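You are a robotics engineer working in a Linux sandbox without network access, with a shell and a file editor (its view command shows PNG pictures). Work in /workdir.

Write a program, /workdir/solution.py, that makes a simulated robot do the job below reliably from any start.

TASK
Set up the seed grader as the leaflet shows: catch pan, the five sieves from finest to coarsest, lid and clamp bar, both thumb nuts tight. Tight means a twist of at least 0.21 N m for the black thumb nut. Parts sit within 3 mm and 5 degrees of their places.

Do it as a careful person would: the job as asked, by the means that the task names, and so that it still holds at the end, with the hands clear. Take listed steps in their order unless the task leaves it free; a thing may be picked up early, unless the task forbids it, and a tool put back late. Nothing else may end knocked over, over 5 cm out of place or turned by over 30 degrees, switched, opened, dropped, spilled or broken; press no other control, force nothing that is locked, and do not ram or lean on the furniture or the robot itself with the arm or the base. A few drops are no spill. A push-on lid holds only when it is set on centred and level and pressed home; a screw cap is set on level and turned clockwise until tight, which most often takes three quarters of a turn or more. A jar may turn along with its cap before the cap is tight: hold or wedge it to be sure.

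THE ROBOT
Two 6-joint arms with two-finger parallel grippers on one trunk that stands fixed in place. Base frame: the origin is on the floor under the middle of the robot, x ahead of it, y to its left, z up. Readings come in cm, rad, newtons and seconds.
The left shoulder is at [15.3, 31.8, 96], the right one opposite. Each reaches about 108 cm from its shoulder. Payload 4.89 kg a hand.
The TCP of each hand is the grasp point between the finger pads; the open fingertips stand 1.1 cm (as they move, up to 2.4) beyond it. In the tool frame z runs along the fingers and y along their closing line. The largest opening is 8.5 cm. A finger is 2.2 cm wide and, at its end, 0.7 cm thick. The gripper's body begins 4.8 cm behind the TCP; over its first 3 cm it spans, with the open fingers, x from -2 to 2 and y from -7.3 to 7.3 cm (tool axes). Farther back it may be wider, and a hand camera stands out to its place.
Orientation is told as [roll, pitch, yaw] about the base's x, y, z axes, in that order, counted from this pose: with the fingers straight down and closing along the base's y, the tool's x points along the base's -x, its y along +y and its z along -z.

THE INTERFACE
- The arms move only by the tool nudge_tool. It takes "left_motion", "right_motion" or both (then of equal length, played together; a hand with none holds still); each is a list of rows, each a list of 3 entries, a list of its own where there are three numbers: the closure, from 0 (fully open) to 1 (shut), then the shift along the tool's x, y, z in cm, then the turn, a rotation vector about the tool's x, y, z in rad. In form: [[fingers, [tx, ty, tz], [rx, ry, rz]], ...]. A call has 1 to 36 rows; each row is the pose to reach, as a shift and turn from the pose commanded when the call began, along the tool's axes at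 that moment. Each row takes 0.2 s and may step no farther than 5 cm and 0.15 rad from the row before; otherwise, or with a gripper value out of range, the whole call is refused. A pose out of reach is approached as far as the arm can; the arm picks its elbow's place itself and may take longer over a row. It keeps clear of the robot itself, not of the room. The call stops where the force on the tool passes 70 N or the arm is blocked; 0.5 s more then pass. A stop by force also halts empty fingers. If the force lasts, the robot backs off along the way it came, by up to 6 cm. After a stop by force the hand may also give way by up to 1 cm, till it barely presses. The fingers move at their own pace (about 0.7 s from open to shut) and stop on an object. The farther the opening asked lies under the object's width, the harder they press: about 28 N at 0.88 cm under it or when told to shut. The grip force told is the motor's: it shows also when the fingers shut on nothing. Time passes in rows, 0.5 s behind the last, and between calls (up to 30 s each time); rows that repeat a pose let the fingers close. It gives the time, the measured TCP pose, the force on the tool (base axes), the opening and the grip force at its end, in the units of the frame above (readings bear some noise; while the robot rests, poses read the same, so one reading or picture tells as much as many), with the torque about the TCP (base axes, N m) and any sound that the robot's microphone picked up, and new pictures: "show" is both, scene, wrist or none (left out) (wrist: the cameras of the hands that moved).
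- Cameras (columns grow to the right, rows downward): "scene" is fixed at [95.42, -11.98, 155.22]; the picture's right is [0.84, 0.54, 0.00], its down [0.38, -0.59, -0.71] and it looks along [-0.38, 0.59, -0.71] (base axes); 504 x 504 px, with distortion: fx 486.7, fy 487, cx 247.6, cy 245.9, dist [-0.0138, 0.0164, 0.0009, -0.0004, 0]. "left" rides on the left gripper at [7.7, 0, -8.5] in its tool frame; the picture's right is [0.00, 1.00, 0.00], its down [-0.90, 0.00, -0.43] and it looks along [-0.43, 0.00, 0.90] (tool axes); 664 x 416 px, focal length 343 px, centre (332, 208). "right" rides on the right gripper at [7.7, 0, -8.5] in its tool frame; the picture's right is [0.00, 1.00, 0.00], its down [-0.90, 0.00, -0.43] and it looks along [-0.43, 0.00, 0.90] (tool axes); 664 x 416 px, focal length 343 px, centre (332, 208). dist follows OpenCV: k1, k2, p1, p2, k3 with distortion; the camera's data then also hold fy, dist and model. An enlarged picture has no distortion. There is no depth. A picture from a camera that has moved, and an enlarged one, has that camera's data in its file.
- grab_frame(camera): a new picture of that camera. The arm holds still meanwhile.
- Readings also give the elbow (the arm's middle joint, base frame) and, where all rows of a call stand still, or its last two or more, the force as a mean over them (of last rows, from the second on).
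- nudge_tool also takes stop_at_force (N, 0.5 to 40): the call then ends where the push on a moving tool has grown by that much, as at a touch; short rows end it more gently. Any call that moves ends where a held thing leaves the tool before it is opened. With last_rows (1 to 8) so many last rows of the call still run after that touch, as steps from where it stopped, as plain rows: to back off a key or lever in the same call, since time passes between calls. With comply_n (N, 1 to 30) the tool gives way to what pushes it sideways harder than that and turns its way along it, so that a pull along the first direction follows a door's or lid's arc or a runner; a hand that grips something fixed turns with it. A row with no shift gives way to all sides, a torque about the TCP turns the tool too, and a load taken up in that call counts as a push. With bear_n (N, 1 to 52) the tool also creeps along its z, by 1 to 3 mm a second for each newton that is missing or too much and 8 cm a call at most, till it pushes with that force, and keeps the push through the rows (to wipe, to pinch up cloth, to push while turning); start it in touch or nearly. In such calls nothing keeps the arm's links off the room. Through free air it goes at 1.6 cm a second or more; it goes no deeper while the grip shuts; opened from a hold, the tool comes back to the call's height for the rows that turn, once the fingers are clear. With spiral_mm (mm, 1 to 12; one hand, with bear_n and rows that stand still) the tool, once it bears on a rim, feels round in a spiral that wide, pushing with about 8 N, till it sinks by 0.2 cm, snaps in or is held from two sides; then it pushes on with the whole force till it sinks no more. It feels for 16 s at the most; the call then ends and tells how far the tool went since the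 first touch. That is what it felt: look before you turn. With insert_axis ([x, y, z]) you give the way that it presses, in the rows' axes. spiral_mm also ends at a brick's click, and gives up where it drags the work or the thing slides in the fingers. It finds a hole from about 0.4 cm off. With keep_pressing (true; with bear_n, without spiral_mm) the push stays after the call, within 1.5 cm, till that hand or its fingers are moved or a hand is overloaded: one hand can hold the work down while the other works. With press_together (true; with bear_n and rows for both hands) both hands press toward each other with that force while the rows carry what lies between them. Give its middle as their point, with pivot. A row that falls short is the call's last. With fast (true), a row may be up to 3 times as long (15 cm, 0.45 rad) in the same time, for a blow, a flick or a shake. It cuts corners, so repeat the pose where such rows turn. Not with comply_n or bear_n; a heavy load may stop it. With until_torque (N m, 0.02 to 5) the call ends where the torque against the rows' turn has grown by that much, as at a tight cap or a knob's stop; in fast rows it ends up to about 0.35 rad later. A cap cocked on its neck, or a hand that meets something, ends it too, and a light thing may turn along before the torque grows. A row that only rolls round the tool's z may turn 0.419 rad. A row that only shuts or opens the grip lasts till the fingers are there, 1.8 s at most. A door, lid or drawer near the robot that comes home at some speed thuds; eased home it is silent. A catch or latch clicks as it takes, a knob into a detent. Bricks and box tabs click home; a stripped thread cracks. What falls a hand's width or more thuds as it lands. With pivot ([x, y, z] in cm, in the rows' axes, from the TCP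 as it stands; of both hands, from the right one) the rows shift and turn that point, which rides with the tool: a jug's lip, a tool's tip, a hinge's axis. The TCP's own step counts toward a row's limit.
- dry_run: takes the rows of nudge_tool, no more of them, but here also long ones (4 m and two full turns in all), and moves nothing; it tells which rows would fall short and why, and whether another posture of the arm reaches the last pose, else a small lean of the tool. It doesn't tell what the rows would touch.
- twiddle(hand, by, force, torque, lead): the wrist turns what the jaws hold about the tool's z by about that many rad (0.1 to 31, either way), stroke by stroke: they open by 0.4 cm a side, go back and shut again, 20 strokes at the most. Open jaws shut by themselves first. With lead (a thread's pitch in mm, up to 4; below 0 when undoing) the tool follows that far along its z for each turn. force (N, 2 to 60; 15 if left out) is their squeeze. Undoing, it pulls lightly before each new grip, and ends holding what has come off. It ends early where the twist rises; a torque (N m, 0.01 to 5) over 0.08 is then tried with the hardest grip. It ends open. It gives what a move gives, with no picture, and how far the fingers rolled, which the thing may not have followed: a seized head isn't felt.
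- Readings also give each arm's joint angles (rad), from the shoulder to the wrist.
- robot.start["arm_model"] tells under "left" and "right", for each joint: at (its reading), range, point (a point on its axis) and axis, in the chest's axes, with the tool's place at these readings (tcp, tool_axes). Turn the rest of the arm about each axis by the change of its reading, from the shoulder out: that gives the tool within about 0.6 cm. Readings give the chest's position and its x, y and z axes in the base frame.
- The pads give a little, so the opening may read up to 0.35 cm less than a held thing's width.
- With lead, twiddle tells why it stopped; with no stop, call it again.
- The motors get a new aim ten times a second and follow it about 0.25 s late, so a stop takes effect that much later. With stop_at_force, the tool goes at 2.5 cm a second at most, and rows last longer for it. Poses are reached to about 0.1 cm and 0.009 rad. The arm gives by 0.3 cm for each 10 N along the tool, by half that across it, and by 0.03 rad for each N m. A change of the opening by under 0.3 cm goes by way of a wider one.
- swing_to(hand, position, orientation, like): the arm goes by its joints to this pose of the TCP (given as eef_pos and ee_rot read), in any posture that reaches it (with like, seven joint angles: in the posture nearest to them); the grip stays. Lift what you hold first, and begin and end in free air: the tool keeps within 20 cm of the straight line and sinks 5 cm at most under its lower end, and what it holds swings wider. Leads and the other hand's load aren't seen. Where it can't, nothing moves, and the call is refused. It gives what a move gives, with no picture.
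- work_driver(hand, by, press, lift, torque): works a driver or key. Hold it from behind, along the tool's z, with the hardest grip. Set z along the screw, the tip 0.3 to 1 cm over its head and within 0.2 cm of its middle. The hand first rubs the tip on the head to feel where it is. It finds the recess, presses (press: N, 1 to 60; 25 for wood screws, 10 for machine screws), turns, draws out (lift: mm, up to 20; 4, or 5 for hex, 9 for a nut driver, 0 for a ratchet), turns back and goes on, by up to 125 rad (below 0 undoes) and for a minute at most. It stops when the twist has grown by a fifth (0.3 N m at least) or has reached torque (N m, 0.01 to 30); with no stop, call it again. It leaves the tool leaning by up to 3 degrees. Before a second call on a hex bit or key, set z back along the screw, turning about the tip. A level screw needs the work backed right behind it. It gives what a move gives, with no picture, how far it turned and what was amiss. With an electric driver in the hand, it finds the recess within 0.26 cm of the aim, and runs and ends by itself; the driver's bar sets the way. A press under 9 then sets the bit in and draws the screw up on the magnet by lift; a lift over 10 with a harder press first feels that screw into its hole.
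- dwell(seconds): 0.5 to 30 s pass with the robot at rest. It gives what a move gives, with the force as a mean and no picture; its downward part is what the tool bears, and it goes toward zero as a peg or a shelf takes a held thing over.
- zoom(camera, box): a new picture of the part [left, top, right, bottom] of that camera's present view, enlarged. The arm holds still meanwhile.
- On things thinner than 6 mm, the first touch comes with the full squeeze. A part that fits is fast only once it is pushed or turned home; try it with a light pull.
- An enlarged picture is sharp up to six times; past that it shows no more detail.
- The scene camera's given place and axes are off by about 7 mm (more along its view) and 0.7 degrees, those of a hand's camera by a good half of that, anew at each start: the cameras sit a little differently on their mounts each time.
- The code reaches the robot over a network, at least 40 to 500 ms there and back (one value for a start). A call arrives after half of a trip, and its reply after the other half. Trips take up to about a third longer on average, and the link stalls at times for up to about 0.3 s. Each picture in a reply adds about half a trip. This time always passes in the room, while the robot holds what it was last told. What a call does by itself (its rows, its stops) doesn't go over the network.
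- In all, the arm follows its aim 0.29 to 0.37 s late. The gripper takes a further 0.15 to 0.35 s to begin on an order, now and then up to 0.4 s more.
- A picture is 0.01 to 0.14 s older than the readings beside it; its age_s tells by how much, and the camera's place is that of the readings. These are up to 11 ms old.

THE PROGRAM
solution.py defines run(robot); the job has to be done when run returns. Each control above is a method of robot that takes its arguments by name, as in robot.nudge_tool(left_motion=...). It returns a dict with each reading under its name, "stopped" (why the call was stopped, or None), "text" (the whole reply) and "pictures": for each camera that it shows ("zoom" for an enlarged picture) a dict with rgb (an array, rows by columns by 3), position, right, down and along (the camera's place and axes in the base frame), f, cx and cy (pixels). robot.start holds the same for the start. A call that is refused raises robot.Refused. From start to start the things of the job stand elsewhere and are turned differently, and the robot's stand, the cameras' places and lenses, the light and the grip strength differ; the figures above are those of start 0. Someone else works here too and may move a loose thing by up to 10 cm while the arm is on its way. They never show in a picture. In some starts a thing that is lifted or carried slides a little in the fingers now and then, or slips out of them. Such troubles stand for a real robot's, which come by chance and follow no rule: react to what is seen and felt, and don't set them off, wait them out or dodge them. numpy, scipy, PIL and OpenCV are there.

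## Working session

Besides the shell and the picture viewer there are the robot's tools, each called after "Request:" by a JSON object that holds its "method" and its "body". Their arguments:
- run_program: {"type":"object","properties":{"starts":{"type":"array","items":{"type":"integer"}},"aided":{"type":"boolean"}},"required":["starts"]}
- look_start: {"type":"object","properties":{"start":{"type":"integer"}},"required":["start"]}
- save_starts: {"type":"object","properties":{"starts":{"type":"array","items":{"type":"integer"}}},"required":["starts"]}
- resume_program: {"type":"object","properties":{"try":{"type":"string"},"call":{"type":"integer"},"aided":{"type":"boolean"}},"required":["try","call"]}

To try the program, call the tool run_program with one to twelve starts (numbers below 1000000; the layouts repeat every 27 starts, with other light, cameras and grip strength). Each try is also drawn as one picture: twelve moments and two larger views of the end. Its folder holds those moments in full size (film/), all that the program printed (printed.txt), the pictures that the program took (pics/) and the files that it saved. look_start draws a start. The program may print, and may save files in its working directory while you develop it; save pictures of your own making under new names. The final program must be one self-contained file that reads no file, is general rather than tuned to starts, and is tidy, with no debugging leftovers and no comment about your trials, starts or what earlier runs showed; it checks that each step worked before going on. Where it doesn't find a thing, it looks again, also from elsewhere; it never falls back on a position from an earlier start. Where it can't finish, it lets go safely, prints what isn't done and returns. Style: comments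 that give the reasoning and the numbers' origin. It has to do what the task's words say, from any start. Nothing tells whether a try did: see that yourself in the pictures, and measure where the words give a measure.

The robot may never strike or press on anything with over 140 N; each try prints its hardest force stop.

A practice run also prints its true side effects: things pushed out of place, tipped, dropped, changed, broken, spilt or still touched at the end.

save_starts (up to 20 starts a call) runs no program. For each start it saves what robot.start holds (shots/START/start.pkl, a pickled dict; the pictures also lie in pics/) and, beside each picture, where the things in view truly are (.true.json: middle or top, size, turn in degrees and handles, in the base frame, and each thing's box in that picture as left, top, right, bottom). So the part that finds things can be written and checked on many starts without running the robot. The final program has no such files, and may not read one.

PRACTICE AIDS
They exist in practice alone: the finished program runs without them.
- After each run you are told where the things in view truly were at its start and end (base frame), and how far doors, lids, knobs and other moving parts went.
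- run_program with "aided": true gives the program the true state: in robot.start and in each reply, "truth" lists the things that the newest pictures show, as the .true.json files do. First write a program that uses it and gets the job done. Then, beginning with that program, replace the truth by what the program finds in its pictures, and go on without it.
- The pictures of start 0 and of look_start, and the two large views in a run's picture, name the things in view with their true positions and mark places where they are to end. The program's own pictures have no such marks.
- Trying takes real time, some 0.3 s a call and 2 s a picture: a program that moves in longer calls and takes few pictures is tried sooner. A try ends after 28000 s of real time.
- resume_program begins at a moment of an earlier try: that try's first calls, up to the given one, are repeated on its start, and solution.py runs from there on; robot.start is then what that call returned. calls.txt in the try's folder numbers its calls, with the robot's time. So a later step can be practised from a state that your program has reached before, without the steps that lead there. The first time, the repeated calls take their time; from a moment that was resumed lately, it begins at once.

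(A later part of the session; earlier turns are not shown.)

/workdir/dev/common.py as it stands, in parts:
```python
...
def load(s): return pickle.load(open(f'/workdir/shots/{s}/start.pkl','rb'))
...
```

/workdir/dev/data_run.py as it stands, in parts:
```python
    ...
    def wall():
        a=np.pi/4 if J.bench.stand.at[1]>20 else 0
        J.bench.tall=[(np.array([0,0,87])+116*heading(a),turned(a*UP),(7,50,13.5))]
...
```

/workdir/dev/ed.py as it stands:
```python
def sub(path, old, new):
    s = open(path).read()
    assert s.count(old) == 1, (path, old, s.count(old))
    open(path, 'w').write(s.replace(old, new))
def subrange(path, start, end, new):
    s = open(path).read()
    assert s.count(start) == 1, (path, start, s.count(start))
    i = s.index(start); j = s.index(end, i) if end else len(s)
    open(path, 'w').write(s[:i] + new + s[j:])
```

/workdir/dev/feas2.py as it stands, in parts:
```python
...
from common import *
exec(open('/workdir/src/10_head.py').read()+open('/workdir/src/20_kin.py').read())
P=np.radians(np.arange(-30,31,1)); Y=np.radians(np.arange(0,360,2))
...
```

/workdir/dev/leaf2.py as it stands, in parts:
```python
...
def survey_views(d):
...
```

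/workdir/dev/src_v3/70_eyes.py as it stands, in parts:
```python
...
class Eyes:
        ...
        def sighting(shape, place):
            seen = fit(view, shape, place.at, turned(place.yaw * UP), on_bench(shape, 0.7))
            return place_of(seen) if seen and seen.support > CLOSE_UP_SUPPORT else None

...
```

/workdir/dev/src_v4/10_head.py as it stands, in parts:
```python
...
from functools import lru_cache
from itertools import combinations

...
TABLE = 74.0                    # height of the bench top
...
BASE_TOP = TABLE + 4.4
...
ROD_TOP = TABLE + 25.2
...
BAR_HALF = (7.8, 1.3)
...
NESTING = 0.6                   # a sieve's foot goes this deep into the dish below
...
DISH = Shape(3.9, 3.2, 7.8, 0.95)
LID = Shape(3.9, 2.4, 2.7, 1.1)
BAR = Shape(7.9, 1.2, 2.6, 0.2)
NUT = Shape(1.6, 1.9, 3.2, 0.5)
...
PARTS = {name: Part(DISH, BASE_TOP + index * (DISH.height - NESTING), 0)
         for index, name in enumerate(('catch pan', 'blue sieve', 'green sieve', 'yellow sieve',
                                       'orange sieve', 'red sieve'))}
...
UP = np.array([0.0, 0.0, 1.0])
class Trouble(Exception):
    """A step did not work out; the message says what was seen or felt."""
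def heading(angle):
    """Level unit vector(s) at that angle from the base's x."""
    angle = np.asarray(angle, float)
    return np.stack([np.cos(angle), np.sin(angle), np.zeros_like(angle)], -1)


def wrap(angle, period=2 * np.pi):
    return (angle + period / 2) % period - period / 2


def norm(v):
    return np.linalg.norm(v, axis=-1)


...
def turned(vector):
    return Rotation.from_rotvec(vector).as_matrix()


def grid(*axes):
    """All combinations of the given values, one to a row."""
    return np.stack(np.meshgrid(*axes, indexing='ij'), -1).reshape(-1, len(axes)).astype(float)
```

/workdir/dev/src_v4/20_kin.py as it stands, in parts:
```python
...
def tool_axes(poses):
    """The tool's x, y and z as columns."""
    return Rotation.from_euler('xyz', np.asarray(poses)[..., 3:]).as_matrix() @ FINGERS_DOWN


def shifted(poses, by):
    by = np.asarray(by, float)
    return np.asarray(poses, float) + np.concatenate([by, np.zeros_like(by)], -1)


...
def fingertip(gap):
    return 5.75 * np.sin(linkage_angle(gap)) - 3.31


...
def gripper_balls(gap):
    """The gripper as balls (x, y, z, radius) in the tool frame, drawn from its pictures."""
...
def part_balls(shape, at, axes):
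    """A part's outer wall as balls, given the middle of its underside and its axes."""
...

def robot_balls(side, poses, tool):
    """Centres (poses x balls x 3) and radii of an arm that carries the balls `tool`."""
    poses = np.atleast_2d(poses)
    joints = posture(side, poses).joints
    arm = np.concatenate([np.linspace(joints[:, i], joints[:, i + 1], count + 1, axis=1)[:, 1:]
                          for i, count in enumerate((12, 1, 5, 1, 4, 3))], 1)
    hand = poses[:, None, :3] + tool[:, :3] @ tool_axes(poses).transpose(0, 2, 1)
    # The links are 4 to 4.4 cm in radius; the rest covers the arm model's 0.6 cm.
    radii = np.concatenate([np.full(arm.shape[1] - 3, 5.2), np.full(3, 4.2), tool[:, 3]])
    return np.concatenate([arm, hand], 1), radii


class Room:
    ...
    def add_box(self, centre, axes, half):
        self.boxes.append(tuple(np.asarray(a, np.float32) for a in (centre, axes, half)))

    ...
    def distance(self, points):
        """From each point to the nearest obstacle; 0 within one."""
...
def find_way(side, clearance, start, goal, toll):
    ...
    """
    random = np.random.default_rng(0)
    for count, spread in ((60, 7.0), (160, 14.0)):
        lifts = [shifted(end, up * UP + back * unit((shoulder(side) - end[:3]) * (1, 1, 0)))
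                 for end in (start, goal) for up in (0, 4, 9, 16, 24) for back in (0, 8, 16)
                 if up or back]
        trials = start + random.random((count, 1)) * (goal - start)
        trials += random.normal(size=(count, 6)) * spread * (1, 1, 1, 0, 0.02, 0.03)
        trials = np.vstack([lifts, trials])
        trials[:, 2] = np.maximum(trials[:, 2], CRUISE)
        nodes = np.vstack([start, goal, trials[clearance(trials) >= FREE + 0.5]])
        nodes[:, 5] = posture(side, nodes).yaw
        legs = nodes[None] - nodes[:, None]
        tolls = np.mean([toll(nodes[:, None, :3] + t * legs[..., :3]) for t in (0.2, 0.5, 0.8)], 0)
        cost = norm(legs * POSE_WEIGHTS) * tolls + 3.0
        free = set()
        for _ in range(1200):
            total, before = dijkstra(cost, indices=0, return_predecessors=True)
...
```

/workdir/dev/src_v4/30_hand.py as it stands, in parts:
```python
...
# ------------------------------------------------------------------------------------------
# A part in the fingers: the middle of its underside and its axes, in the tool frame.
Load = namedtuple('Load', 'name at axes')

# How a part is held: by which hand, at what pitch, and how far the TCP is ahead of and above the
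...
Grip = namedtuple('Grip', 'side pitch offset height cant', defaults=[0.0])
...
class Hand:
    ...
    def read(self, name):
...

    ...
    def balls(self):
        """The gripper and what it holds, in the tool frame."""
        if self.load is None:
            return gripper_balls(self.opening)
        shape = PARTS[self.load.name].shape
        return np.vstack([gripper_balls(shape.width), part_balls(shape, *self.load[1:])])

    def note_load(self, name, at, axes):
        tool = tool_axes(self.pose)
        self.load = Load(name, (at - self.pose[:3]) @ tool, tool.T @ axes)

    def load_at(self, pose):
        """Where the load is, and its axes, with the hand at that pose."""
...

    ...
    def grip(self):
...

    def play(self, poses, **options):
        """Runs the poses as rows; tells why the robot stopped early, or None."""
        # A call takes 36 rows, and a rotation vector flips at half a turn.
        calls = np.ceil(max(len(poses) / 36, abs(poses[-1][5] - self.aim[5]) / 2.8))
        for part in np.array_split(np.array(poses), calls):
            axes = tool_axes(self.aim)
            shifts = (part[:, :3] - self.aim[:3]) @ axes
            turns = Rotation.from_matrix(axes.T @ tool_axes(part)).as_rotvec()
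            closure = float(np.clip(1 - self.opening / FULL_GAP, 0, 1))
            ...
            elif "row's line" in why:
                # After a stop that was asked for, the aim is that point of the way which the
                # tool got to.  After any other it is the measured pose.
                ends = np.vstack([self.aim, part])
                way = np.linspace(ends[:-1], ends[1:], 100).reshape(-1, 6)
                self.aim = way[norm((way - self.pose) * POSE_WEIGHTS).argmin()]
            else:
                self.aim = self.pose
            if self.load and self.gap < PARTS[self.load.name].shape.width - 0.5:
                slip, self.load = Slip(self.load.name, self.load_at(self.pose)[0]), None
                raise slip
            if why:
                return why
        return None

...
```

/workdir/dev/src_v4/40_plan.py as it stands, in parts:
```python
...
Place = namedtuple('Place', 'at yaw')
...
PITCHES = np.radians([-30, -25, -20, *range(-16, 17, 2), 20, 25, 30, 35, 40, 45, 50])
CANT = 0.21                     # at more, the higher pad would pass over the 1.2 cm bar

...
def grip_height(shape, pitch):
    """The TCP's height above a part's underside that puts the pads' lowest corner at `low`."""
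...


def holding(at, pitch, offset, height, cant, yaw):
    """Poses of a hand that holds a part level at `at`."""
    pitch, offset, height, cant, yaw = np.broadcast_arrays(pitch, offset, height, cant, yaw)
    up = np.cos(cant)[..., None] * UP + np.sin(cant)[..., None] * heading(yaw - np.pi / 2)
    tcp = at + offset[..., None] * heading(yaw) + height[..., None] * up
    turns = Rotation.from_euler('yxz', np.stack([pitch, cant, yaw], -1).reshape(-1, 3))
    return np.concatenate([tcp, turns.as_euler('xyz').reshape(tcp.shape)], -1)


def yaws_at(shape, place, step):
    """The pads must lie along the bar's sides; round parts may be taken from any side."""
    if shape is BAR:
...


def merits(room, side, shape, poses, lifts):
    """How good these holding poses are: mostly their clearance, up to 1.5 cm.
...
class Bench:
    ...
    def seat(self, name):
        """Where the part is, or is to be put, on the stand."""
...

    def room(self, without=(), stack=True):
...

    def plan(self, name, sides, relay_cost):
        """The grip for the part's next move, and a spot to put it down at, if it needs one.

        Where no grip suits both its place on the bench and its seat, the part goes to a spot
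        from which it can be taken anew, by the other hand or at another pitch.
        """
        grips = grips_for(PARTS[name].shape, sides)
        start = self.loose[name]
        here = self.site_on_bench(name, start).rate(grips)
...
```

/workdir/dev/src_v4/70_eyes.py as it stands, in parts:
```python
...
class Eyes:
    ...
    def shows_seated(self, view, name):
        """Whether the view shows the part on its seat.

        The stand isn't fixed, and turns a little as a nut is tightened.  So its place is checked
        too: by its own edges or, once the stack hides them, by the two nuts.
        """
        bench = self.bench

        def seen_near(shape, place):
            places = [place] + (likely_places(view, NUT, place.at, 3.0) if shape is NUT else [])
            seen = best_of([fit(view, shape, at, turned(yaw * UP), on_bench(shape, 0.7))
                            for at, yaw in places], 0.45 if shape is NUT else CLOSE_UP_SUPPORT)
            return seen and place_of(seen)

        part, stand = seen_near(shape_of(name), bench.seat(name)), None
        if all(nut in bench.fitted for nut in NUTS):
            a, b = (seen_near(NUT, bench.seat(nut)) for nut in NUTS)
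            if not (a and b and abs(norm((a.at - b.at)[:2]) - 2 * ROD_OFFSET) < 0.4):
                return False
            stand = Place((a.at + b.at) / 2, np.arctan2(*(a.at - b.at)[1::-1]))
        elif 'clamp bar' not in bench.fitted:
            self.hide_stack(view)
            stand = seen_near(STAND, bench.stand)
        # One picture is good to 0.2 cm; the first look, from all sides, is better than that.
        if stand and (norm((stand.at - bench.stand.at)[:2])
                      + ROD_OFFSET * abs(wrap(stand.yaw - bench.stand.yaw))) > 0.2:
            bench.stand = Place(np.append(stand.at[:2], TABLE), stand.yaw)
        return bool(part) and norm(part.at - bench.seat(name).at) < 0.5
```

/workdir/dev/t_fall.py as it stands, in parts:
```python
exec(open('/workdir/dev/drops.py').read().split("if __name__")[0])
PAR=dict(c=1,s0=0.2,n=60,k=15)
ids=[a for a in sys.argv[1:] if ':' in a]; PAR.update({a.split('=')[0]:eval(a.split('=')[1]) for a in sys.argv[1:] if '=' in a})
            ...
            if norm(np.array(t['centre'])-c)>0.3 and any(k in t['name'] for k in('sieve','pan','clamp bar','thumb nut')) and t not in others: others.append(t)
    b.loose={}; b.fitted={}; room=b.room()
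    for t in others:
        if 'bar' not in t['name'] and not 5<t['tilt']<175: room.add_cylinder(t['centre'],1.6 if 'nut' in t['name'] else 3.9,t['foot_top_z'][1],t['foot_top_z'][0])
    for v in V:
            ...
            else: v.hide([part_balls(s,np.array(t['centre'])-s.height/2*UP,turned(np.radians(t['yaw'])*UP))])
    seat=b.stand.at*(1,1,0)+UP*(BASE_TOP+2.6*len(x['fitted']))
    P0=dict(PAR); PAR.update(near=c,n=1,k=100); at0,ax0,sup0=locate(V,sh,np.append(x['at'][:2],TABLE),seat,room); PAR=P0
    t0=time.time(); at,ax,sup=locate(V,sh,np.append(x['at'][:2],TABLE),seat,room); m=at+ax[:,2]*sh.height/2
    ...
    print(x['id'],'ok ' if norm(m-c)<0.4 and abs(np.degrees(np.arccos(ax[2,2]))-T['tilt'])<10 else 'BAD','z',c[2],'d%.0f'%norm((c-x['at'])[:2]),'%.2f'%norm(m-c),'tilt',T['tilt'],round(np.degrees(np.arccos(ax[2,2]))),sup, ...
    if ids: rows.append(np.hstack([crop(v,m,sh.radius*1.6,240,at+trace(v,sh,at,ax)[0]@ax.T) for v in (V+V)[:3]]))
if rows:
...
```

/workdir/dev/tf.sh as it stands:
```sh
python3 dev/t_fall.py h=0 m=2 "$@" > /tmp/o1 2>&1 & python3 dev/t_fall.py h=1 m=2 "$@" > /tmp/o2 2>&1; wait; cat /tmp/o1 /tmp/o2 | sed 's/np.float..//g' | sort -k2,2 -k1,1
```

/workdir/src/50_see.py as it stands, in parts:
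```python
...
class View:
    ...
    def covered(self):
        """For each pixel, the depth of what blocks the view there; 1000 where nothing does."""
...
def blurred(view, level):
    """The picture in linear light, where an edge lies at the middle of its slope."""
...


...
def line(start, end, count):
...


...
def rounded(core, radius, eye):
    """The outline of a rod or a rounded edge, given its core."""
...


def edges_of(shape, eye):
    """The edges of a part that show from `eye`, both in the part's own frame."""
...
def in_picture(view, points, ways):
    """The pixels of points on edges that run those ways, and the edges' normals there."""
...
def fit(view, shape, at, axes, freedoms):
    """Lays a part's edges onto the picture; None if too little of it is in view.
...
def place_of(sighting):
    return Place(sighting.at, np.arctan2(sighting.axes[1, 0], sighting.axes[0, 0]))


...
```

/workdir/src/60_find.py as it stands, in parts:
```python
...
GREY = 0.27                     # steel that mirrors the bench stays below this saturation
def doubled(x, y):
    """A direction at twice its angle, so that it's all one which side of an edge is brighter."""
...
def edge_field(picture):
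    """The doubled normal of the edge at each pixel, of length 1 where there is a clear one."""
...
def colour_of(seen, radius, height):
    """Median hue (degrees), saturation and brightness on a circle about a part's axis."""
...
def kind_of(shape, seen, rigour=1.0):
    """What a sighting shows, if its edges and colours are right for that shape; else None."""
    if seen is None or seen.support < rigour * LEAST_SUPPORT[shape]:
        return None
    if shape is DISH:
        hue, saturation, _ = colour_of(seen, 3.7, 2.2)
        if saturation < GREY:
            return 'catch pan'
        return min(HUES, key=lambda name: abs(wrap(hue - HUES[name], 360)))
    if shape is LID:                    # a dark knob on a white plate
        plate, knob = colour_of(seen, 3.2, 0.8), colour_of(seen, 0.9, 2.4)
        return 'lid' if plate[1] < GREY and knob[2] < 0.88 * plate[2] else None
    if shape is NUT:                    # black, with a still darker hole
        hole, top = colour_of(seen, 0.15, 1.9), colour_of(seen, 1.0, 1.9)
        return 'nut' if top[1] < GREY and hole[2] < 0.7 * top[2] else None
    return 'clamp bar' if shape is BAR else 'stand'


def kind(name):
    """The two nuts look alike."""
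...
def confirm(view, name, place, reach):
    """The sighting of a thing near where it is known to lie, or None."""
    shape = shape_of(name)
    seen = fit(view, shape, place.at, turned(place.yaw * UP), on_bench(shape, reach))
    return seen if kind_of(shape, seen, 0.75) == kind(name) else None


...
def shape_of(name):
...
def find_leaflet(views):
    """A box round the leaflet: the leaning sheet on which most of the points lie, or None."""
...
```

```bash
cd /workdir; cat > src/65_fallen.py <<'E'
# ------------------------------------------------------------------------------------------
# Finding a part that has fallen, and may lie any way up
# ------------------------------------------------------------------------------------------
SIGHT_LINES = Rotation.random(150, random_state=0).apply(UP)


@lru_cache(maxsize=None)
def outlines(shape, count):
    """So many edge points about the part's middle, as seen along each of the sight lines.

    Seen from the side, a round part also shows the outline of its wall.
    """
    middle, result = shape.height / 2 * UP, []
    for sight in SIGHT_LINES:
        eye = middle + 35 * sight
        edges, walls = edges_of(shape, eye), round(24 * norm(sight[:2]) ** 2)
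        if walls and shape in (DISH, NUT):
            ends = 0.7 * UP, (shape.height - 0.1) * UP
            edges += [rounded(line(*ends[::way], walls), shape.radius, eye) for way in (1, -1)]
        edges = np.vstack(edges) - (middle, 0 * UP)
        result.append(edges[np.arange(count) * len(edges) // count])
    return np.array(result)


def half_height(shape, axes):
    """How far a part with these axes reaches below its middle."""
    ahead, aside, up = np.moveaxis(abs(axes[..., 2, :]), -1, 0)
    if shape is BAR:
        return BAR_HALF[0] * ahead + BAR_HALF[1] * aside + shape.height / 2 * up
    return shape.radius * np.hypot(ahead, aside) + shape.height / 2 * up


def likeness(fields, shape, middles, axes, count):
    """How well the views' edge fields bear out each of these poses of a part.

    A ring seen edge on would fit any straight line, so the normals' common part is left out.
    """
    total = 0
    for view, field in fields.items():
        sights = np.einsum('ni,nij->nj', view.eye - middles, axes)
        edges = outlines(shape, count)[(sights @ SIGHT_LINES.T).argmax(1)]
        points, ways = (edges[:, :, i] @ axes.transpose(0, 2, 1) for i in (0, 1))
        pixels, normals = in_picture(view, middles[:, None] + points, ways)
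        found = cv2.remap(field, np.float32(pixels), None, cv2.INTER_LINEAR)
        wanted = doubled(normals[..., 0], normals[..., 1])
        total = total + (found * (wanted - wanted.mean(1, keepdims=True))).sum((1, 2))
    return total / count / len(fields)


def guesses(shape, around, seat, random, count):
    """Random poses in which a part may have come to rest: on the bench, or at its seat."""
    seated = random.random(count) < 0.1
    tilts = random.uniform(-0.3, np.pi + 0.3, count).clip(0, np.pi)
    tilts[seated | (shape is BAR)] /= 6
    axes = Rotation.from_euler('yz', np.column_stack([tilts, random.uniform(0, 7, count)]))
    axes = axes.as_matrix()
    middles = around + random.normal(size=(count, 3)) * (11, 11, 0)
    middles[:, 2] += half_height(shape, axes) + (BASE_TOP - TABLE) * (random.random(count) < 0.15)
    middles[seated] = seat + shape.height / 2 * UP + random.normal(size=(seated.sum(), 3))
    return middles, axes


def locate(views, shape, around, seat, room):
    """The place and axes of a part within 20 cm of `around`, however it lies, and its support.

    Many random poses are tried on blurred edges.  The best are varied, step by step, as the
    edges get sharper and the worse ones drop out.
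    """
    random = np.random.default_rng(PAR.get('seed', 0))
    sharp = {view: edge_field(blurred(view, -1)) * (view.covered() > 100)[..., None] for view in views}

    def fields_for(spread):
        return {view: cv2.GaussianBlur(field, None, spread * view.f / norm(view.eye - around))
                for view, field in sharp.items()}

    def rate(middles, axes, count):
        free = ((room.distance(middles) > max(shape.height / 2 - NESTING - 0.2, 0.1))
                & (middles[:, 2] - half_height(shape, axes) > TABLE - 0.6))
        return likeness(fields, shape, middles, axes, count) * free

    spread, kept = PAR['s0'] * min(shape.radius, 4) ** 0.5, []
    fields = fields_for(spread)
    for _ in range(PAR['n']):
        middles, axes = guesses(shape, around, seat, random, 4000)
        best = np.argsort(-rate(middles, axes, 24))[:PAR['k']]
        kept.append((middles[best], axes[best]))
    middles, axes = (np.concatenate(part) for part in zip(*kept))
    for spread, count in np.geomspace((spread, 400), (0.04, 10), 7):
        fields = fields_for(spread)
        # Each pose goes on with its twin, which is turned over about the middle of the wall.
        if shape is not BAR and len(middles) < 100:
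            middles = np.vstack([middles, middles + NESTING * axes[..., 2]])
            axes = np.vstack([axes, axes * (1, -1, -1)])
        merit = rate(middles, axes, 48)
        for _ in range(14 + 3000 // len(merit)):
            steps = random.normal(size=(2, len(merit), 3)) * spread * random.exponential(0.8, (len(merit), 1))
            trial = middles + steps[0], turned(steps[1] * 1.5 / shape.radius) @ axes
            gain = rate(*trial, 48) - merit
            middles[gain > 0], axes[gain > 0] = trial[0][gain > 0], trial[1][gain > 0]
            merit += gain.clip(0)
        # Of poses that are much alike, only the best goes on.
        order = np.argsort(-merit)
        kinds = np.rint(np.hstack([middles / 2, 1.2 * axes[..., 2]]))[order]
        best = order[np.sort(np.unique(kinds, axis=0, return_index=True)[1])[:round(count)]]
        middles, axes, merit = middles[best], axes[best], merit[best]
    places = middles - shape.height / 2 * axes[..., 2]
    supports = []
    for at, frame in zip(places, axes):
        fits = [fit(view, shape, at, frame, 0.1 * np.eye(2, 6)) for view in views]
        fits = [seen.support for seen in fits if seen]
        supports.append(sum(fits) / max(len(fits), 2))
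    return places, axes, np.column_stack([merit, supports])


E
cat > /tmp/e.py <<'E'
exec(open('dev/ed.py').read())
subrange('dev/t_fall.py',"    P0=dict(PAR)","    if ids: rows",'''    t0=time.time(); P,A,S=locate(V,sh,np.append(x['at'][:2],TABLE),seat,room); M=P+A[...,2]*sh.height/2
    tl=np.degrees(np.arccos(A[:,2,2].clip(-1,1))); tot=S@(1,PAR.get('w',2)); i=tot.argmax(); at,ax,m=P[i],A[i],M[i]
    near=norm(M-c)<1.2; good=near&(abs(tl-T['tilt'])<20); f=lambda k:S[k][tot[k].argmax()] if k.any() else '-'
    print(x['id'],'ok ' if good[i] else 'BAD','z',c[2],'%.2f'%norm(m-c),'tilt',T['tilt'],round(tl[i]),'true',f(good),'twin',f(near&~good),'false',f(~near),'%.0fs'%(time.time()-t0),flush=True)
''')
sub('dev/t_fall.py',"n=60,k=15","n=80,k=20")
E
python3 /tmp/e.py; sh dev/tf.sh
```

```text
12:cat BAD z 77.5 8.88 tilt 46 2 true - twin - false [0.61 0.42] 7s
15:fir BAD z 80.0 14.25 tilt 0 105 true - twin - false [0.54 0.38] 6s
15:sec BAD z 75.6 3.48 tilt 90 7 true [0.6  0.38] twin [0.47 0.29] false [0.54 0.43] 6s
1:cat BAD z 78.0 8.28 tilt 53 34 true - twin - false [0.71 0.44] 6s
1:fir BAD z 79.9 6.74 tilt 180 88 true - twin - false [0.42 0.47] 7s
1:sec BAD z 79.9 9.73 tilt 180 4 true - twin - false [0.56 0.4 ] 7s
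22:cat BAD z 77.5 8.41 tilt 48 1 true - twin - false [0.64 0.47] 7s
22:cla BAD z 75.3 0.91 tilt 90 1 true - twin [0.28 0.28] false [0.22 0.28] 7s
3:fir BAD z 75.6 5.19 tilt 90 122 true [0.57 0.46] twin [0.57 0.35] false [0.54 0.54] 7s
3:red BAD z 78.5 10.24 tilt 15 170 true [0.9  0.62] twin [0.79 0.48] false [0.85 0.7 ] 6s
8:blu BAD z 78.8 19.07 tilt 87 82 true - twin - false [0.58 0.37] 6s
8:fir BAD z 74.9 14.43 tilt 0 99 true [0.34 0.37] twin - false [0.37 0.41] 6s
0:blu ok  z 75.6 0.11 tilt 180 176 true [0.88 0.66] twin [0.87 0.58] false [0.62 0.36] 6s
0:cla ok  z 77.4 0.11 tilt 16 13 true [0.79 0.83] twin - false [0.45 0.38] 7s
0:fir ok  z 75.8 0.13 tilt 133 140 true [0.51 0.45] twin [0.44 0.26] false [0.39 0.43] 7s
0:lid ok  z 75.2 0.16 tilt 0 1 true [0.9  0.95] twin [0.71 0.66] false [0.7  0.64] 7s
0:ora ok  z 75.6 0.14 tilt 0 3 true [0.82 0.7 ] twin [0.73 0.52] false [0.63 0.36] 7s
0:sec ok  z 74.9 0.20 tilt 0 9 true [0.77 0.74] twin [0.59 0.58] false [0.52 0.45] 6s
0:yel ok  z 77.4 0.22 tilt 44 45 true [0.93 0.72] twin [0.74 0.54] false - 7s
12:lid ok  z 77.7 0.13 tilt 168 167 true [0.77 0.7 ] twin [0.58 0.55] false [0.62 0.56] 7s
12:yel ok  z 76.2 0.06 tilt 171 171 true [0.8  0.72] twin [0.76 0.51] false [0.72 0.68] 6s
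15:blu ok  z 83.2 0.26 tilt 0 2 true [0.91 0.77] twin [0.8 0.5] false - 6s
15:cla ok  z 74.6 0.10 tilt 0 4 true [0.84 0.83] twin [0.73 0.58] false [0.44 0.36] 6s
1:blu ok  z 80.0 0.29 tilt 0 7 true [0.88 0.62] twin [0.81 0.5 ] false - 7s
22:fir ok  z 74.9 0.09 tilt 180 176 true [0.79 0.72] twin [0.72 0.53] false [0.51 0.38] 7s
22:gre ok  z 77.6 0.13 tilt 48 49 true [0.81 0.68] twin [0.59 0.5 ] false [0.8  0.65] 6s
22:lid ok  z 88.0 0.15 tilt 0 0 true [0.94 0.93] twin [0.75 0.69] false [0.52 0.44] 6s
22:ora ok  z 75.6 0.11 tilt 180 175 true [0.89 0.7 ] twin [0.9  0.62] false [0.63 0.38] 6s
22:sec ok  z 74.9 0.22 tilt 180 177 true [0.76 0.72] twin [0.69 0.69] false [0.5  0.35] 6s
3:blu ok  z 75.6 0.19 tilt 0 1 true [0.92 0.72] twin [0.84 0.53] false [0.69 0.44] 6s
3:yel ok  z 85.8 0.08 tilt 0 0 true [0.93 0.82] twin [0.81 0.59] false [0.56 0.34] 6s
5:cla ok  z 74.6 0.16 tilt 0 6 true [0.84 0.85] twin - false [0.4  0.44] 7s
5:gre ok  z 75.6 0.13 tilt 0 1 true [0.92 0.72] twin [0.79 0.53] false [0.66 0.39] 7s
5:yel ok  z 85.5 0.14 tilt 15 15 true [0.91 0.78] twin [0.82 0.55] false - 7s
8:cla ok  z 74.6 0.11 tilt 0 1 true [0.85 0.91] twin - false [0.41 0.4 ] 7s
8:gre ok  z 83.5 0.54 tilt 13 15 true [0.87 0.55] twin [0.75 0.47] false [0.66 0.38] 7s
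8:red ok  z 79.3 0.04 tilt 23 21 true [0.87 0.64] twin [0.78 0.51] false [0.86 0.56] 6s
```

```bash
cd /workdir; cat > /tmp/e.py <<'E'
exec(open('dev/ed.py').read())
subrange('src/65_fallen.py',"def half_height",None,'''def half_height(shape, axes):
    """How far a part with these axes reaches below its middle."""
    ahead, aside, up = np.moveaxis(abs(axes[..., 2, :]), -1, 0)
    if shape is BAR:
        return BAR_HALF[0] * ahead + BAR_HALF[1] * aside + shape.height / 2 * up
    return shape.radius * np.hypot(ahead, aside) + shape.height / 2 * up


def likeness(fields, shape, middles, axes, count):
    """How well the views' edge fields bear out each of these poses of a part.

    A ring seen edge on would fit any straight line, so the normals' common part is left out.
    """
    total = 0
    for view, field in fields.items():
        sights = np.einsum('ni,nij->nj', view.eye - middles, axes)
        edges = outlines(shape, count)[(sights @ SIGHT_LINES.T).argmax(1)]
        points, ways = (edges[:, :, i] @ axes.transpose(0, 2, 1) for i in (0, 1))
        pixels, normals = in_picture(view, middles[:, None] + points, ways)
        found = cv2.remap(field, np.float32(pixels), None, cv2.INTER_LINEAR)
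        wanted = doubled(normals[..., 0], normals[..., 1])
        total = total + (found * (wanted - wanted.mean(1, keepdims=True))).sum((1, 2))
    return total / count / len(fields)


def guesses(shape, around, seat, random, count):
    """Random poses in which a part may have come to rest: on the bench, the base or its seat."""
    seated, on_base = random.random((2, count)) < 0.08
    tilts = random.uniform(-0.3, np.pi + 0.3, count).clip(0, np.pi)
    tilts[seated | (shape is BAR)] /= 6
    axes = turned(random.uniform(0, 2 * np.pi, (count, 1)) * UP) @ turned(np.outer(tilts, (0, 1, 0)))
    middles = around + random.normal(size=(count, 3)) * (11, 11, 0)
    middles[:, 2] = np.where(on_base, BASE_TOP, TABLE) + half_height(shape, axes)
    middles[seated] = seat + shape.height / 2 * UP + random.normal(size=(seated.sum(), 3))
    return middles, axes


def locate(views, shape, around, seat, room):
    """The place and axes of a part within 20 cm of `around`, however it lies, and its support.

    Many random poses are tried on blurred edges.  The best are varied, step by step, as the
    edges get sharper and the worse ones drop out.
    """
    random = np.random.default_rng(PAR.get('seed', 0))
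    sharp = {view: edge_field(blurred(view, -1)) * (view.covered() > 100)[..., None]
             for view in views}

    def fields_for(spread):
        return {view: cv2.GaussianBlur(field, None, spread * view.f / norm(view.eye - around))
                for view, field in sharp.items()}

    def rate(middles, axes, count=48):
        free = ((room.distance(middles) > max(shape.height / 2 - NESTING - 0.2, 0.1))
                & (middles[:, 2] - half_height(shape, axes) > TABLE - 0.6))
        return middles, axes, likeness(fields, shape, middles, axes, count) * free

    def thinned(middles, axes, merit, count):
        """The best poses, but only one of those that are much alike."""
        order = np.argsort(-merit)
        kinds = np.rint(np.hstack([middles / 2, 1.2 * axes[..., 2]]))[order]
        best = order[np.sort(np.unique(kinds, axis=0, return_index=True)[1])[:count]]
        return middles[best], axes[best], merit[best]

    spread = PAR['s0'] * np.sqrt(min(shape.radius, DISH.radius))
    fields = fields_for(spread)
    kept = [thinned(*rate(*guesses(shape, around, seat, random, 4000), 24), 100) for _ in range(PAR['n'])]
    middles, axes, merit = thinned(*map(np.concatenate, zip(*kept)), 1000)
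    for spread, count in np.geomspace((spread, 400), (0.03, 6), 8):
        fields = fields_for(spread)
        if shape is not BAR and len(middles) < 100:     # a part turned over looks much the same
            middles = np.vstack([middles, middles + NESTING * axes[..., 2]])
            axes = np.vstack([axes, axes * (1, -1, -1)])
        merit = rate(middles, axes)[2]
        for _ in range(16 + 4000 // len(merit)):
            shifts, turns = random.normal(size=(2, len(merit), 3)) * spread * random.exponential(size=(2, len(merit), 3))
            trials = rate(middles + shifts, turned(turns * 1.5 / min(shape.radius, 4)) @ axes)
            better = trials[2] > merit
            for kept, trial in zip((middles, axes, merit), trials):
                kept[better] = trial[better]
        middles, axes, merit = thinned(middles, axes, merit, round(count))
    places = middles - shape.height / 2 * axes[..., 2]
    supports = []
    for at, frame in zip(places, axes):
        fits = [fit(view, shape, at, frame, 0.1 * np.eye(2, 6)) for view in views]
        fits = [seen.support for seen in fits if seen]
        supports.append(sum(fits) / max(len(fits), 2))
    return places, axes, np.column_stack([merit, supports])


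''')
sub('dev/t_fall.py',"if 'bar' not in t['name'] and not 5<t['tilt']<175:","if 'bar' not in t['name']:")
sub('dev/t_fall.py',"room=b.room()","room=b.room(); room.add_box(*find_leaflet(survey_views(x['d'])[1]))")
sub('dev/t_fall.py',"PAR=dict(","exec(open('/workdir/dev/leaf2.py').read().split(\"if __name\")[0].split('\\n',1)[1])\nPAR=dict(")
E
python3 /tmp/e.py; sh dev/tf.sh
```

```text
15:fir BAD z 80.0 14.14 tilt 0 106 true - twin - false [0.55 0.4 ] 7s
1:fir BAD z 79.9 9.67 tilt 180 5 true - twin - false [0.52 0.4 ] 7s
1:sec BAD z 79.9 39.08 tilt 180 7 true - twin - false [0.49 0.46] 7s
22:cla BAD z 75.3 1.72 tilt 90 51 true - twin - false [0.29 0.41] 7s
8:fir BAD z 74.9 25.53 tilt 0 68 true - twin - false [0.4 0.4] 6s
8:gre BAD z 83.5 1.61 tilt 13 13 true [0.65 0.41] twin [0.65 0.41] false [0.71 0.44] 6s
0:blu ok  z 75.6 0.08 tilt 180 175 true [0.88 0.65] twin [0.87 0.58] false [0.67 0.39] 7s
0:cla ok  z 77.4 0.12 tilt 16 15 true [0.8  0.84] twin - false [0.51 0.43] 8s
0:fir ok  z 75.8 0.14 tilt 133 141 true [0.52 0.42] twin [0.44 0.29] false [0.44 0.33] 7s
0:lid ok  z 75.2 0.17 tilt 0 2 true [0.89 0.94] twin - false [0.79 0.51] 7s
0:ora ok  z 75.6 0.24 tilt 0 3 true [0.83 0.64] twin [0.74 0.5 ] false [0.6  0.42] 7s
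0:sec ok  z 74.9 0.09 tilt 0 0 true [0.79 0.77] twin [0.57 0.51] false [0.47 0.33] 7s
0:yel ok  z 77.4 0.09 tilt 44 44 true [0.91 0.74] twin [0.76 0.52] false - 7s
12:cat ok  z 77.5 0.11 tilt 46 47 true [0.72 0.65] twin [0.53 0.45] false [0.61 0.42] 7s
12:lid ok  z 77.7 0.20 tilt 168 166 true [0.78 0.71] twin [0.59 0.55] false [0.62 0.53] 7s
12:yel ok  z 76.2 0.19 tilt 171 170 true [0.81 0.72] twin [0.78 0.55] false - 7s
15:blu ok  z 83.2 0.12 tilt 0 1 true [0.92 0.8 ] twin [0.83 0.52] false - 8s
15:cla ok  z 74.6 0.11 tilt 0 8 true [0.84 0.81] twin - false [0.42 0.35] 7s
15:sec ok  z 75.6 0.25 tilt 90 88 true [0.62 0.41] twin [0.5 0.3] false [0.53 0.43] 7s
1:blu ok  z 80.0 0.40 tilt 0 3 true [0.89 0.66] twin [0.8  0.49] false [0.45 0.52] 7s
1:cat ok  z 78.0 0.21 tilt 53 54 true [0.71 0.51] twin - false [0.67 0.51] 7s
22:cat ok  z 77.5 0.16 tilt 48 47 true [0.72 0.63] twin - false [0.65 0.42] 7s
22:fir ok  z 74.9 0.18 tilt 180 176 true [0.81 0.72] twin [0.7  0.54] false - 7s
22:gre ok  z 77.6 0.11 tilt 48 49 true [0.82 0.69] twin [0.59 0.48] false [0.58 0.35] 7s
22:lid ok  z 88.0 0.15 tilt 0 1 true [0.94 0.93] twin [0.76 0.7 ] false [0.52 0.39] 7s
22:ora ok  z 75.6 0.10 tilt 180 176 true [0.9  0.73] twin [0.9  0.62] false [0.67 0.41] 7s
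22:sec ok  z 74.9 0.22 tilt 180 178 true [0.77 0.74] twin [0.7  0.67] false [0.52 0.43] 6s
3:blu ok  z 75.6 0.15 tilt 0 1 true [0.93 0.76] twin [0.85 0.57] false [0.76 0.46] 6s
3:fir ok  z 75.6 0.10 tilt 90 91 true [0.58 0.49] twin [0.56 0.38] false [0.55 0.29] 6s
3:red ok  z 78.5 0.02 tilt 15 16 true [0.92 0.64] twin [0.82 0.51] false - 7s
3:yel ok  z 85.8 0.11 tilt 0 1 true [0.93 0.83] twin [0.82 0.6 ] false [0.55 0.32] 7s
5:cla ok  z 74.6 0.12 tilt 0 2 true [0.84 0.85] twin - false [0.4  0.44] 6s
5:gre ok  z 75.6 0.18 tilt 0 2 true [0.91 0.71] twin [0.77 0.57] false [0.64 0.36] 5s
5:yel ok  z 85.5 0.08 tilt 15 13 true [0.9  0.67] twin [0.81 0.57] false [0.53 0.35] 6s
8:blu ok  z 78.8 0.10 tilt 87 86 true [0.61 0.62] twin - false [0.57 0.34] 6s
8:cla ok  z 74.6 0.16 tilt 0 3 true [0.85 0.91] twin - false [0.42 0.42] 6s
8:red ok  z 79.3 0.83 tilt 23 30 true [0.7  0.55] twin [0.74 0.48] false - 6s
```

```bash
cd /workdir; cat > src/65_fallen.py <<'E'
# ------------------------------------------------------------------------------------------
# Finding a part that has fallen, and may lie any way up
# ------------------------------------------------------------------------------------------
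SIGHT_LINES = Rotation.random(150, random_state=0).apply(UP)

# Likeness and twice the support, added up; clutter of the right colour stays below these.
LEAST_EVIDENCE = {DISH: 1.7, LID: 2.0, BAR: 1.9, NUT: 1.25}


@lru_cache(maxsize=None)
def outlines(shape, count):
    """So many edge points about the part's middle, as seen along each of the sight lines.

    Seen from the side, a round part also shows the outline of its wall.
    """
    middle, result = shape.height / 2 * UP, []
    for sight in SIGHT_LINES:
        eye = middle + 35 * sight
        edges, walls = edges_of(shape, eye), round(24 * norm(sight[:2]) ** 2)
        if walls and shape in (DISH, NUT):
            ends = 0.7 * UP, (shape.height - 0.1) * UP
            edges += [rounded(line(*ends[::way], walls), shape.radius, eye) for way in (1, -1)]
        edges = np.vstack(edges) - (middle, 0 * UP)
        result.append(edges[np.arange(count) * len(edges) // count])
    return np.array(result)


def likeness(fields, shape, middles, axes, count):
    """How well the views' edge fields bear out each of these poses of a part, from 0 to 1.

    A ring seen edge on would fit any straight line, so the normals' common part is left out.
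    """
    total = 0
    for view, field in fields.items():
        sights = np.einsum('ni,nij->nj', view.eye - middles, axes)
        edges = outlines(shape, count)[(sights @ SIGHT_LINES.T).argmax(1)]
        points, ways = (edges[:, :, i] @ axes.transpose(0, 2, 1) for i in (0, 1))
        pixels, normals = in_picture(view, middles[:, None] + points, ways)
        found = cv2.remap(field, np.float32(pixels), None, cv2.INTER_LINEAR)
        wanted = doubled(normals[..., 0], normals[..., 1])
        total = total + (found * (wanted - wanted.mean(1, keepdims=True))).sum((1, 2))
    return total / count / len(fields)


def guesses(shape, around, seat, random, count):
    """Random poses in which a part may have come to rest: on the bench, the base or its seat."""
    seated, on_base = random.random((2, count)) < 0.08
    tilts = random.uniform(-0.3, np.pi + 0.3, (count, 1)).clip(0, np.pi)
    tilts[seated | (shape is BAR)] /= 6
    axes = turned(random.uniform(0, 2 * np.pi, (count, 1)) * UP) @ turned(tilts * (0, 1, 0))
    middles = around + random.normal(size=(count, 3)) * (11, 11, 0)
    middles[:, 2] = np.where(on_base, BASE_TOP, TABLE) + half_height(shape, axes)
    middles[seated] = seat + shape.height / 2 * UP + random.normal(size=(seated.sum(), 3))
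    return middles, axes


def thinned(middles, axes, merit, count):
    """The best poses, but only one of those that are much alike."""
    order = np.argsort(-merit)
    kinds = np.rint(np.hstack([middles / 2, 1.2 * axes[..., 2]]))[order]
    best = order[np.sort(np.unique(kinds, axis=0, return_index=True)[1])[:count]]
    return middles[best], axes[best], merit[best]


def likely_poses(views, shape, around, seat, room):
    """Middles, axes and likeness of the few poses near `around` that fit all the views best.

    Many random poses are tried on blurred edges.  The best are varied, step by step, as the
    edges get sharper and the worse ones drop out.
    """
    random = np.random.default_rng(0)
    sharp = {view: edge_field(blurred(view, -1)) * (view.covered() > 100)[..., None]
             for view in views}

    def fields_for(spread):
        return {view: cv2.GaussianBlur(field, None, spread * view.f / norm(view.eye - around))
                for view, field in sharp.items()}

    def rated(middles, axes, count=48):
        free = ((room.distance(middles) > max(shape.height / 2 - NESTING - 0.3, 0.1))
                & (middles[:, 2] - half_height(shape, axes) > TABLE - 0.6))
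        return middles, axes, likeness(fields, shape, middles, axes, count) * free

    size = min(shape.radius, DISH.radius)
    coarse = 0.2 * np.sqrt(size)
    fields = fields_for(coarse)
    batches = [thinned(*rated(*guesses(shape, around, seat, random, 4000), 24), 100)
               for _ in range(80)]
    middles, axes, merit = thinned(*map(np.concatenate, zip(*batches)), 1000)
    for spread, count in np.geomspace((coarse, 400), (0.03, 8), 8):
        fields = fields_for(spread)
        if shape is not BAR and len(middles) < 100:     # turned over, it would look much the same
            middles = np.vstack([middles, middles + NESTING * axes[..., 2]])
            axes = np.vstack([axes, axes * (1, -1, -1)])
        middles, axes, merit = rated(middles, axes)
        for _ in range(16 + 4000 // len(merit)):
            shifts, turns = spread * random.laplace(size=(2, len(merit), 3)) * random.random()
            trials = rated(middles + shifts, turned(1.5 * turns / size) @ axes)
            better = trials[2] > merit
            for kept, trial in zip((middles, axes, merit), trials):
                kept[better] = trial[better]
        middles, axes, merit = thinned(middles, axes, merit, round(count))
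    return middles, axes, merit


def locate(views, name, around, bench):
    """The middle and the axes of a part within some 20 cm of `around`, or None."""
    shape = shape_of(name)
    best, most = None, LEAST_EVIDENCE[shape]
    for middle, axes, merit in zip(*likely_poses(views, shape, around, bench.seat(name).at,
                                                 bench.room([name]))):
        at = middle - shape.height / 2 * axes[:, 2]
        fits = list(filter(None, (fit(view, shape, at, axes, np.eye(2, 6) / 10) for view in views)))
        if sum(kind_of(shape, seen, 0.5) == kind(name) for seen in fits) >= 2:
            evidence = merit + 2 * np.mean([seen.support for seen in fits])
            if evidence > most:
                best, most = (middle, axes), evidence
    return best


E
cat > /tmp/e.py <<'E'
exec(open('dev/ed.py').read())
sub('src/10_head.py',"from itertools import combinations","from itertools import combinations, islice")
sub('src/20_kin.py',"def robot_balls(",'''def half_height(shape, axes):
    """How far a part with these axes reaches above and below its middle."""
    ahead, aside, up = np.moveaxis(abs(axes[..., 2, :]), -1, 0)
    if shape is BAR:
        return BAR_HALF[0] * ahead + BAR_HALF[1] * aside + shape.height / 2 * up
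    return shape.radius * np.hypot(ahead, aside) + shape.height / 2 * up


def robot_balls(''')
sub('src/20_kin.py',"        trials = np.vstack([lifts, trials])\n","        feet = shifted(goal, (9 + spread) * heading(np.arange(8) * np.pi / 4) - goal[2] * UP)\n        trials = np.vstack([lifts, feet, trials])\n")
sub('src/60_find.py','''    if shape is LID:                    # a dark knob on a white plate
        plate, knob = colour_of(seen, 3.2, 0.8), colour_of(seen, 0.9, 2.4)
        return 'lid' if plate[1] < GREY and knob[2] < 0.88 * plate[2] else None
''','''    from_below = (seen.view.eye - seen.at) @ seen.axes[:, 2] < shape.height
    if shape is LID:                    # a dark knob on a white plate
        plate, knob = colour_of(seen, 3.2, 0.8), colour_of(seen, 0.9, 2.4)
        return 'lid' if plate[1] < GREY and (from_below or knob[2] < 0.88 * plate[2]) else None
    if shape is NUT and seen.axes[2, 2] < 0.5:      # tipped over, it shows its brass hub
        hub, body = colour_of(seen, 0.65, 0.1), colour_of(seen, 1.2, 1.2)
        return 'nut' if hub[1] > body[1] + GREY and body[2] < 0.7 * hub[2] else None
''')
# hand
sub('src/30_hand.py','''# A part in the fingers: the middle of its underside and its axes, in the tool frame.
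Load = namedtuple('Load', 'name at axes')
''','''# A part in the fingers: its width there, and the middle of its underside and its axes in the
# tool frame.
Load = namedtuple('Load', 'name width at axes')
SQUEEZE = 1.0                   # an opening this far under a part's width gives the full grip
''')
sub('src/30_hand.py','''        shape = PARTS[self.load.name].shape
        return np.vstack([gripper_balls(shape.width), part_balls(shape, *self.load[1:])])
''','''        name, width, at, axes = self.load
        return np.vstack([gripper_balls(width), part_balls(PARTS[name].shape, at, axes)])
''')
sub('src/30_hand.py',"Load(name, (at - self.pose[:3]) @ tool, tool.T @ axes)","Load(name, self.opening + SQUEEZE, (at - self.pose[:3]) @ tool, tool.T @ axes)")
sub('src/30_hand.py',"self.gap < PARTS[self.load.name].shape.width - 0.5","self.gap < self.load.width - SQUEEZE / 2")
sub('src/30_hand.py','''    def play(self''','''    def landing(self):
        """The grip that brings the load to the bench most nearly upright.

        The hand can lean till its camera or its back is 1 cm above the bench, or its fingertips
        0.3 cm.  The load may drop the last 0.5 cm.
        """
        shape, tool = PARTS[self.load.name].shape, gripper_balls(self.load.width)
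        for pitch in np.linspace(self.grip().pitch, 0, 60):
            pose = np.array([0, 0, 0, 0, pitch, 0])
            at, axes = self.load_at(pose)
            foot = at + shape.height / 2 * axes[:, 2] - half_height(shape, axes) * UP
            lowest = min(tool[:, :3] @ tool_axes(pose)[2] - tool[:, 3] - 0.08 * norm(tool[:, :3]))
            if lowest > foot[2] - 0.5:
                break
        return Grip(self.side, pitch, -foot[0], -min(lowest, foot[2]))

    def play(self''')
# plan
sub('src/40_plan.py','''    if shape is BAR:
        return place.yaw + np.array([0, np.pi])
    return np.radians(np.arange(0, 360, step))
''','''    return place.yaw + np.radians(np.arange(0, 360, 180 if shape is BAR else step))
''')
sub('src/40_plan.py',"CANT = 0.21 ","LEANS = np.radians(np.arange(-45, 61, 5))       # all that keep the hand off a bare bench\nCANT = 0.21 ")
sub('src/40_plan.py',"    def plan(self, name, sides",'''    def plan_righting(self, name, middle, axes, sides):
        """The hand and pose with which to turn a fallen part upright, and the shape it grips.

        The pads have to close along its level diameter; leaning the hand then turns it up.
        """
        shape, up = PARTS[name].shape, axes[:, 2]
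        at = middle - shape.height / 2 * up
        waist, floor = (shape.height + shape.low) / 2, at[2] + shape.low
        if up[2] < 0.9:
            floor = TABLE + 0.25
            if shape is LID:            # its plate is as wide as a dish
                waist, shape = NESTING, DISH
        way = axes[:, 0] if shape is BAR else up
        poses = grid([0], [0], [0], [0], LEANS, yaws_at(shape, Place(at, bearing(way)), 6))
        poses = poses[abs(tool_axes(poses)[..., 1] @ up) < 0.3]
        tool = tool_axes(poses)
        # The pads reach 0.9 cm past the part's waist, unless their corners would meet the floor.
        poses[:, :3] = at + waist * up - (fingertip(shape.width) - 0.9) * tool[..., 2]
        poses[:, 2] = np.maximum(poses[:, 2], floor + grip_height(shape, poses[:, 4]) - shape.low)
        upright = wrap(poses[:, 4] - np.arctan2(heading(poses[:, 5]) @ up, up[2]))
        cost = (4 * abs(tool[..., 1] @ up) + 0.3 * (upright ** 2 + poses[:, 4] ** 2)
                + 3 * abs(upright - upright.clip(LEANS[0], LEANS[-1])))
        lifts = (0, clear_lift(name, axes))
        merit = np.array([merits(self.room([name]), side, shape, poses, lifts) for side in sides])
        if merit.max() <= 0:
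            raise Trouble(f'no hand can get at the fallen {name}')
        side, best = divmod((merit * np.exp(-cost)).argmax(), len(poses))
        return sides[side], poses[best], shape

    def plan(self, name, sides''')
sub('src/40_plan.py',"def holding(",'''def clear_lift(name, axes):
    """A lift that takes the pads off a fallen part, or that part off the rods."""
    return half_height(PARTS[name].shape, axes) + ROD_TOP - PARTS['clamp bar'].level


def holding(''')
sub('src/10_head.py',"def wrap(",'''def bearing(vector):
    return np.arctan2(vector[1], vector[0])


def wrap(''')
sub('src/50_see.py',"np.arctan2(sighting.axes[1, 0], sighting.axes[0, 0])","bearing(sighting.axes[:, 0])")
sub('src/70_eyes.py',"np.arctan2(*(a.at - b.at)[1::-1])","bearing(a.at - b.at)")
sub('src/70_eyes.py','''        shape = shape_of(name)
        axes = turned(hand.aim[5] * UP)
        seen = fit(self.view(hand.side), shape, place.at, axes, np.eye(3, 6) * [[0.6], [0.6], [0.2]])
''','''        axes, freedoms = turned(hand.aim[5] * UP), np.eye(3, 6) * [[0.6], [0.6], [0.2]]
        seen = fit(self.view(hand.side), shape_of(name), place.at, axes, freedoms)
''')
E
python3 /tmp/e.py; cat > /tmp/e.py <<'E'
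exec(open('dev/ed.py').read())
subrange('dev/t_fall.py',"    seat=b.stand.at",None,'''    seat=b.stand.at*(1,1,0)+UP*(BASE_TOP+2.6*len(x['fitted'])); b.seat=lambda n: Place(seat,0); b.room=lambda w: room
    t0=time.time(); r=locate(V,x['name'],np.append(x['at'][:2],TABLE),b)
    if r is None: print(x['id'],'NONE',T['tilt'],c[2]); continue
    tl=np.degrees(np.arccos(r[1][2,2].clip(-1,1)))
    print(x['id'],'ok' if norm(r[0]-c)<0.6 and abs(tl-T['tilt'])<15 else 'BAD','%.2f'%norm(r[0]-c),T['tilt'],round(tl),'top %.2f'%(r[0][2]+half_height(sh,r[1])-c[2]-sh.height/2) if T['tilt']==0 else '',flush=True)
''')
E
python3 /tmp/e.py; sh dev/tf.sh | paste - - -
```

```text
1:fir BAD 9.56 180 16 	1:sec BAD 9.71 180 9 	8:red BAD 0.73 23 23 
15:fir NONE 0 80.0	22:cla NONE 90 75.3	22:fir NONE 180 74.9
8:fir NONE 0 74.9	8:gre NONE 13 83.5	0:blu ok 0.07 180 176 
0:cla ok 0.13 16 13 	0:fir ok 0.11 133 141 	0:lid ok 0.17 0 1 top 0.18
0:ora ok 0.11 0 3 top 0.18	0:sec ok 0.08 0 1 top 0.07	0:yel ok 0.15 44 45 
12:cat ok 0.05 46 46 	12:lid ok 0.13 168 167 	12:yel ok 0.25 171 168 
15:blu ok 0.13 0 2 top 0.13	15:cla ok 0.10 0 3 top 0.06	15:sec ok 0.09 90 88 
1:blu ok 0.37 0 5 top -0.01	1:cat ok 0.11 53 54 	22:cat ok 0.17 48 47 
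22:gre ok 0.14 48 48 	22:lid ok 0.12 0 1 top 0.13	22:ora ok 0.15 180 178 
22:sec ok 0.21 180 177 	3:blu ok 0.23 0 1 top -0.13	3:fir ok 0.12 90 91 
3:red ok 0.08 15 16 	3:yel ok 0.06 0 0 top 0.02	5:cla ok 0.18 0 7 top 0.17
5:gre ok 0.16 0 2 top 0.00	5:yel ok 0.12 15 13 	8:blu ok 0.19 87 87 
8:cla ok 0.12 0 1 top 0.14		
```

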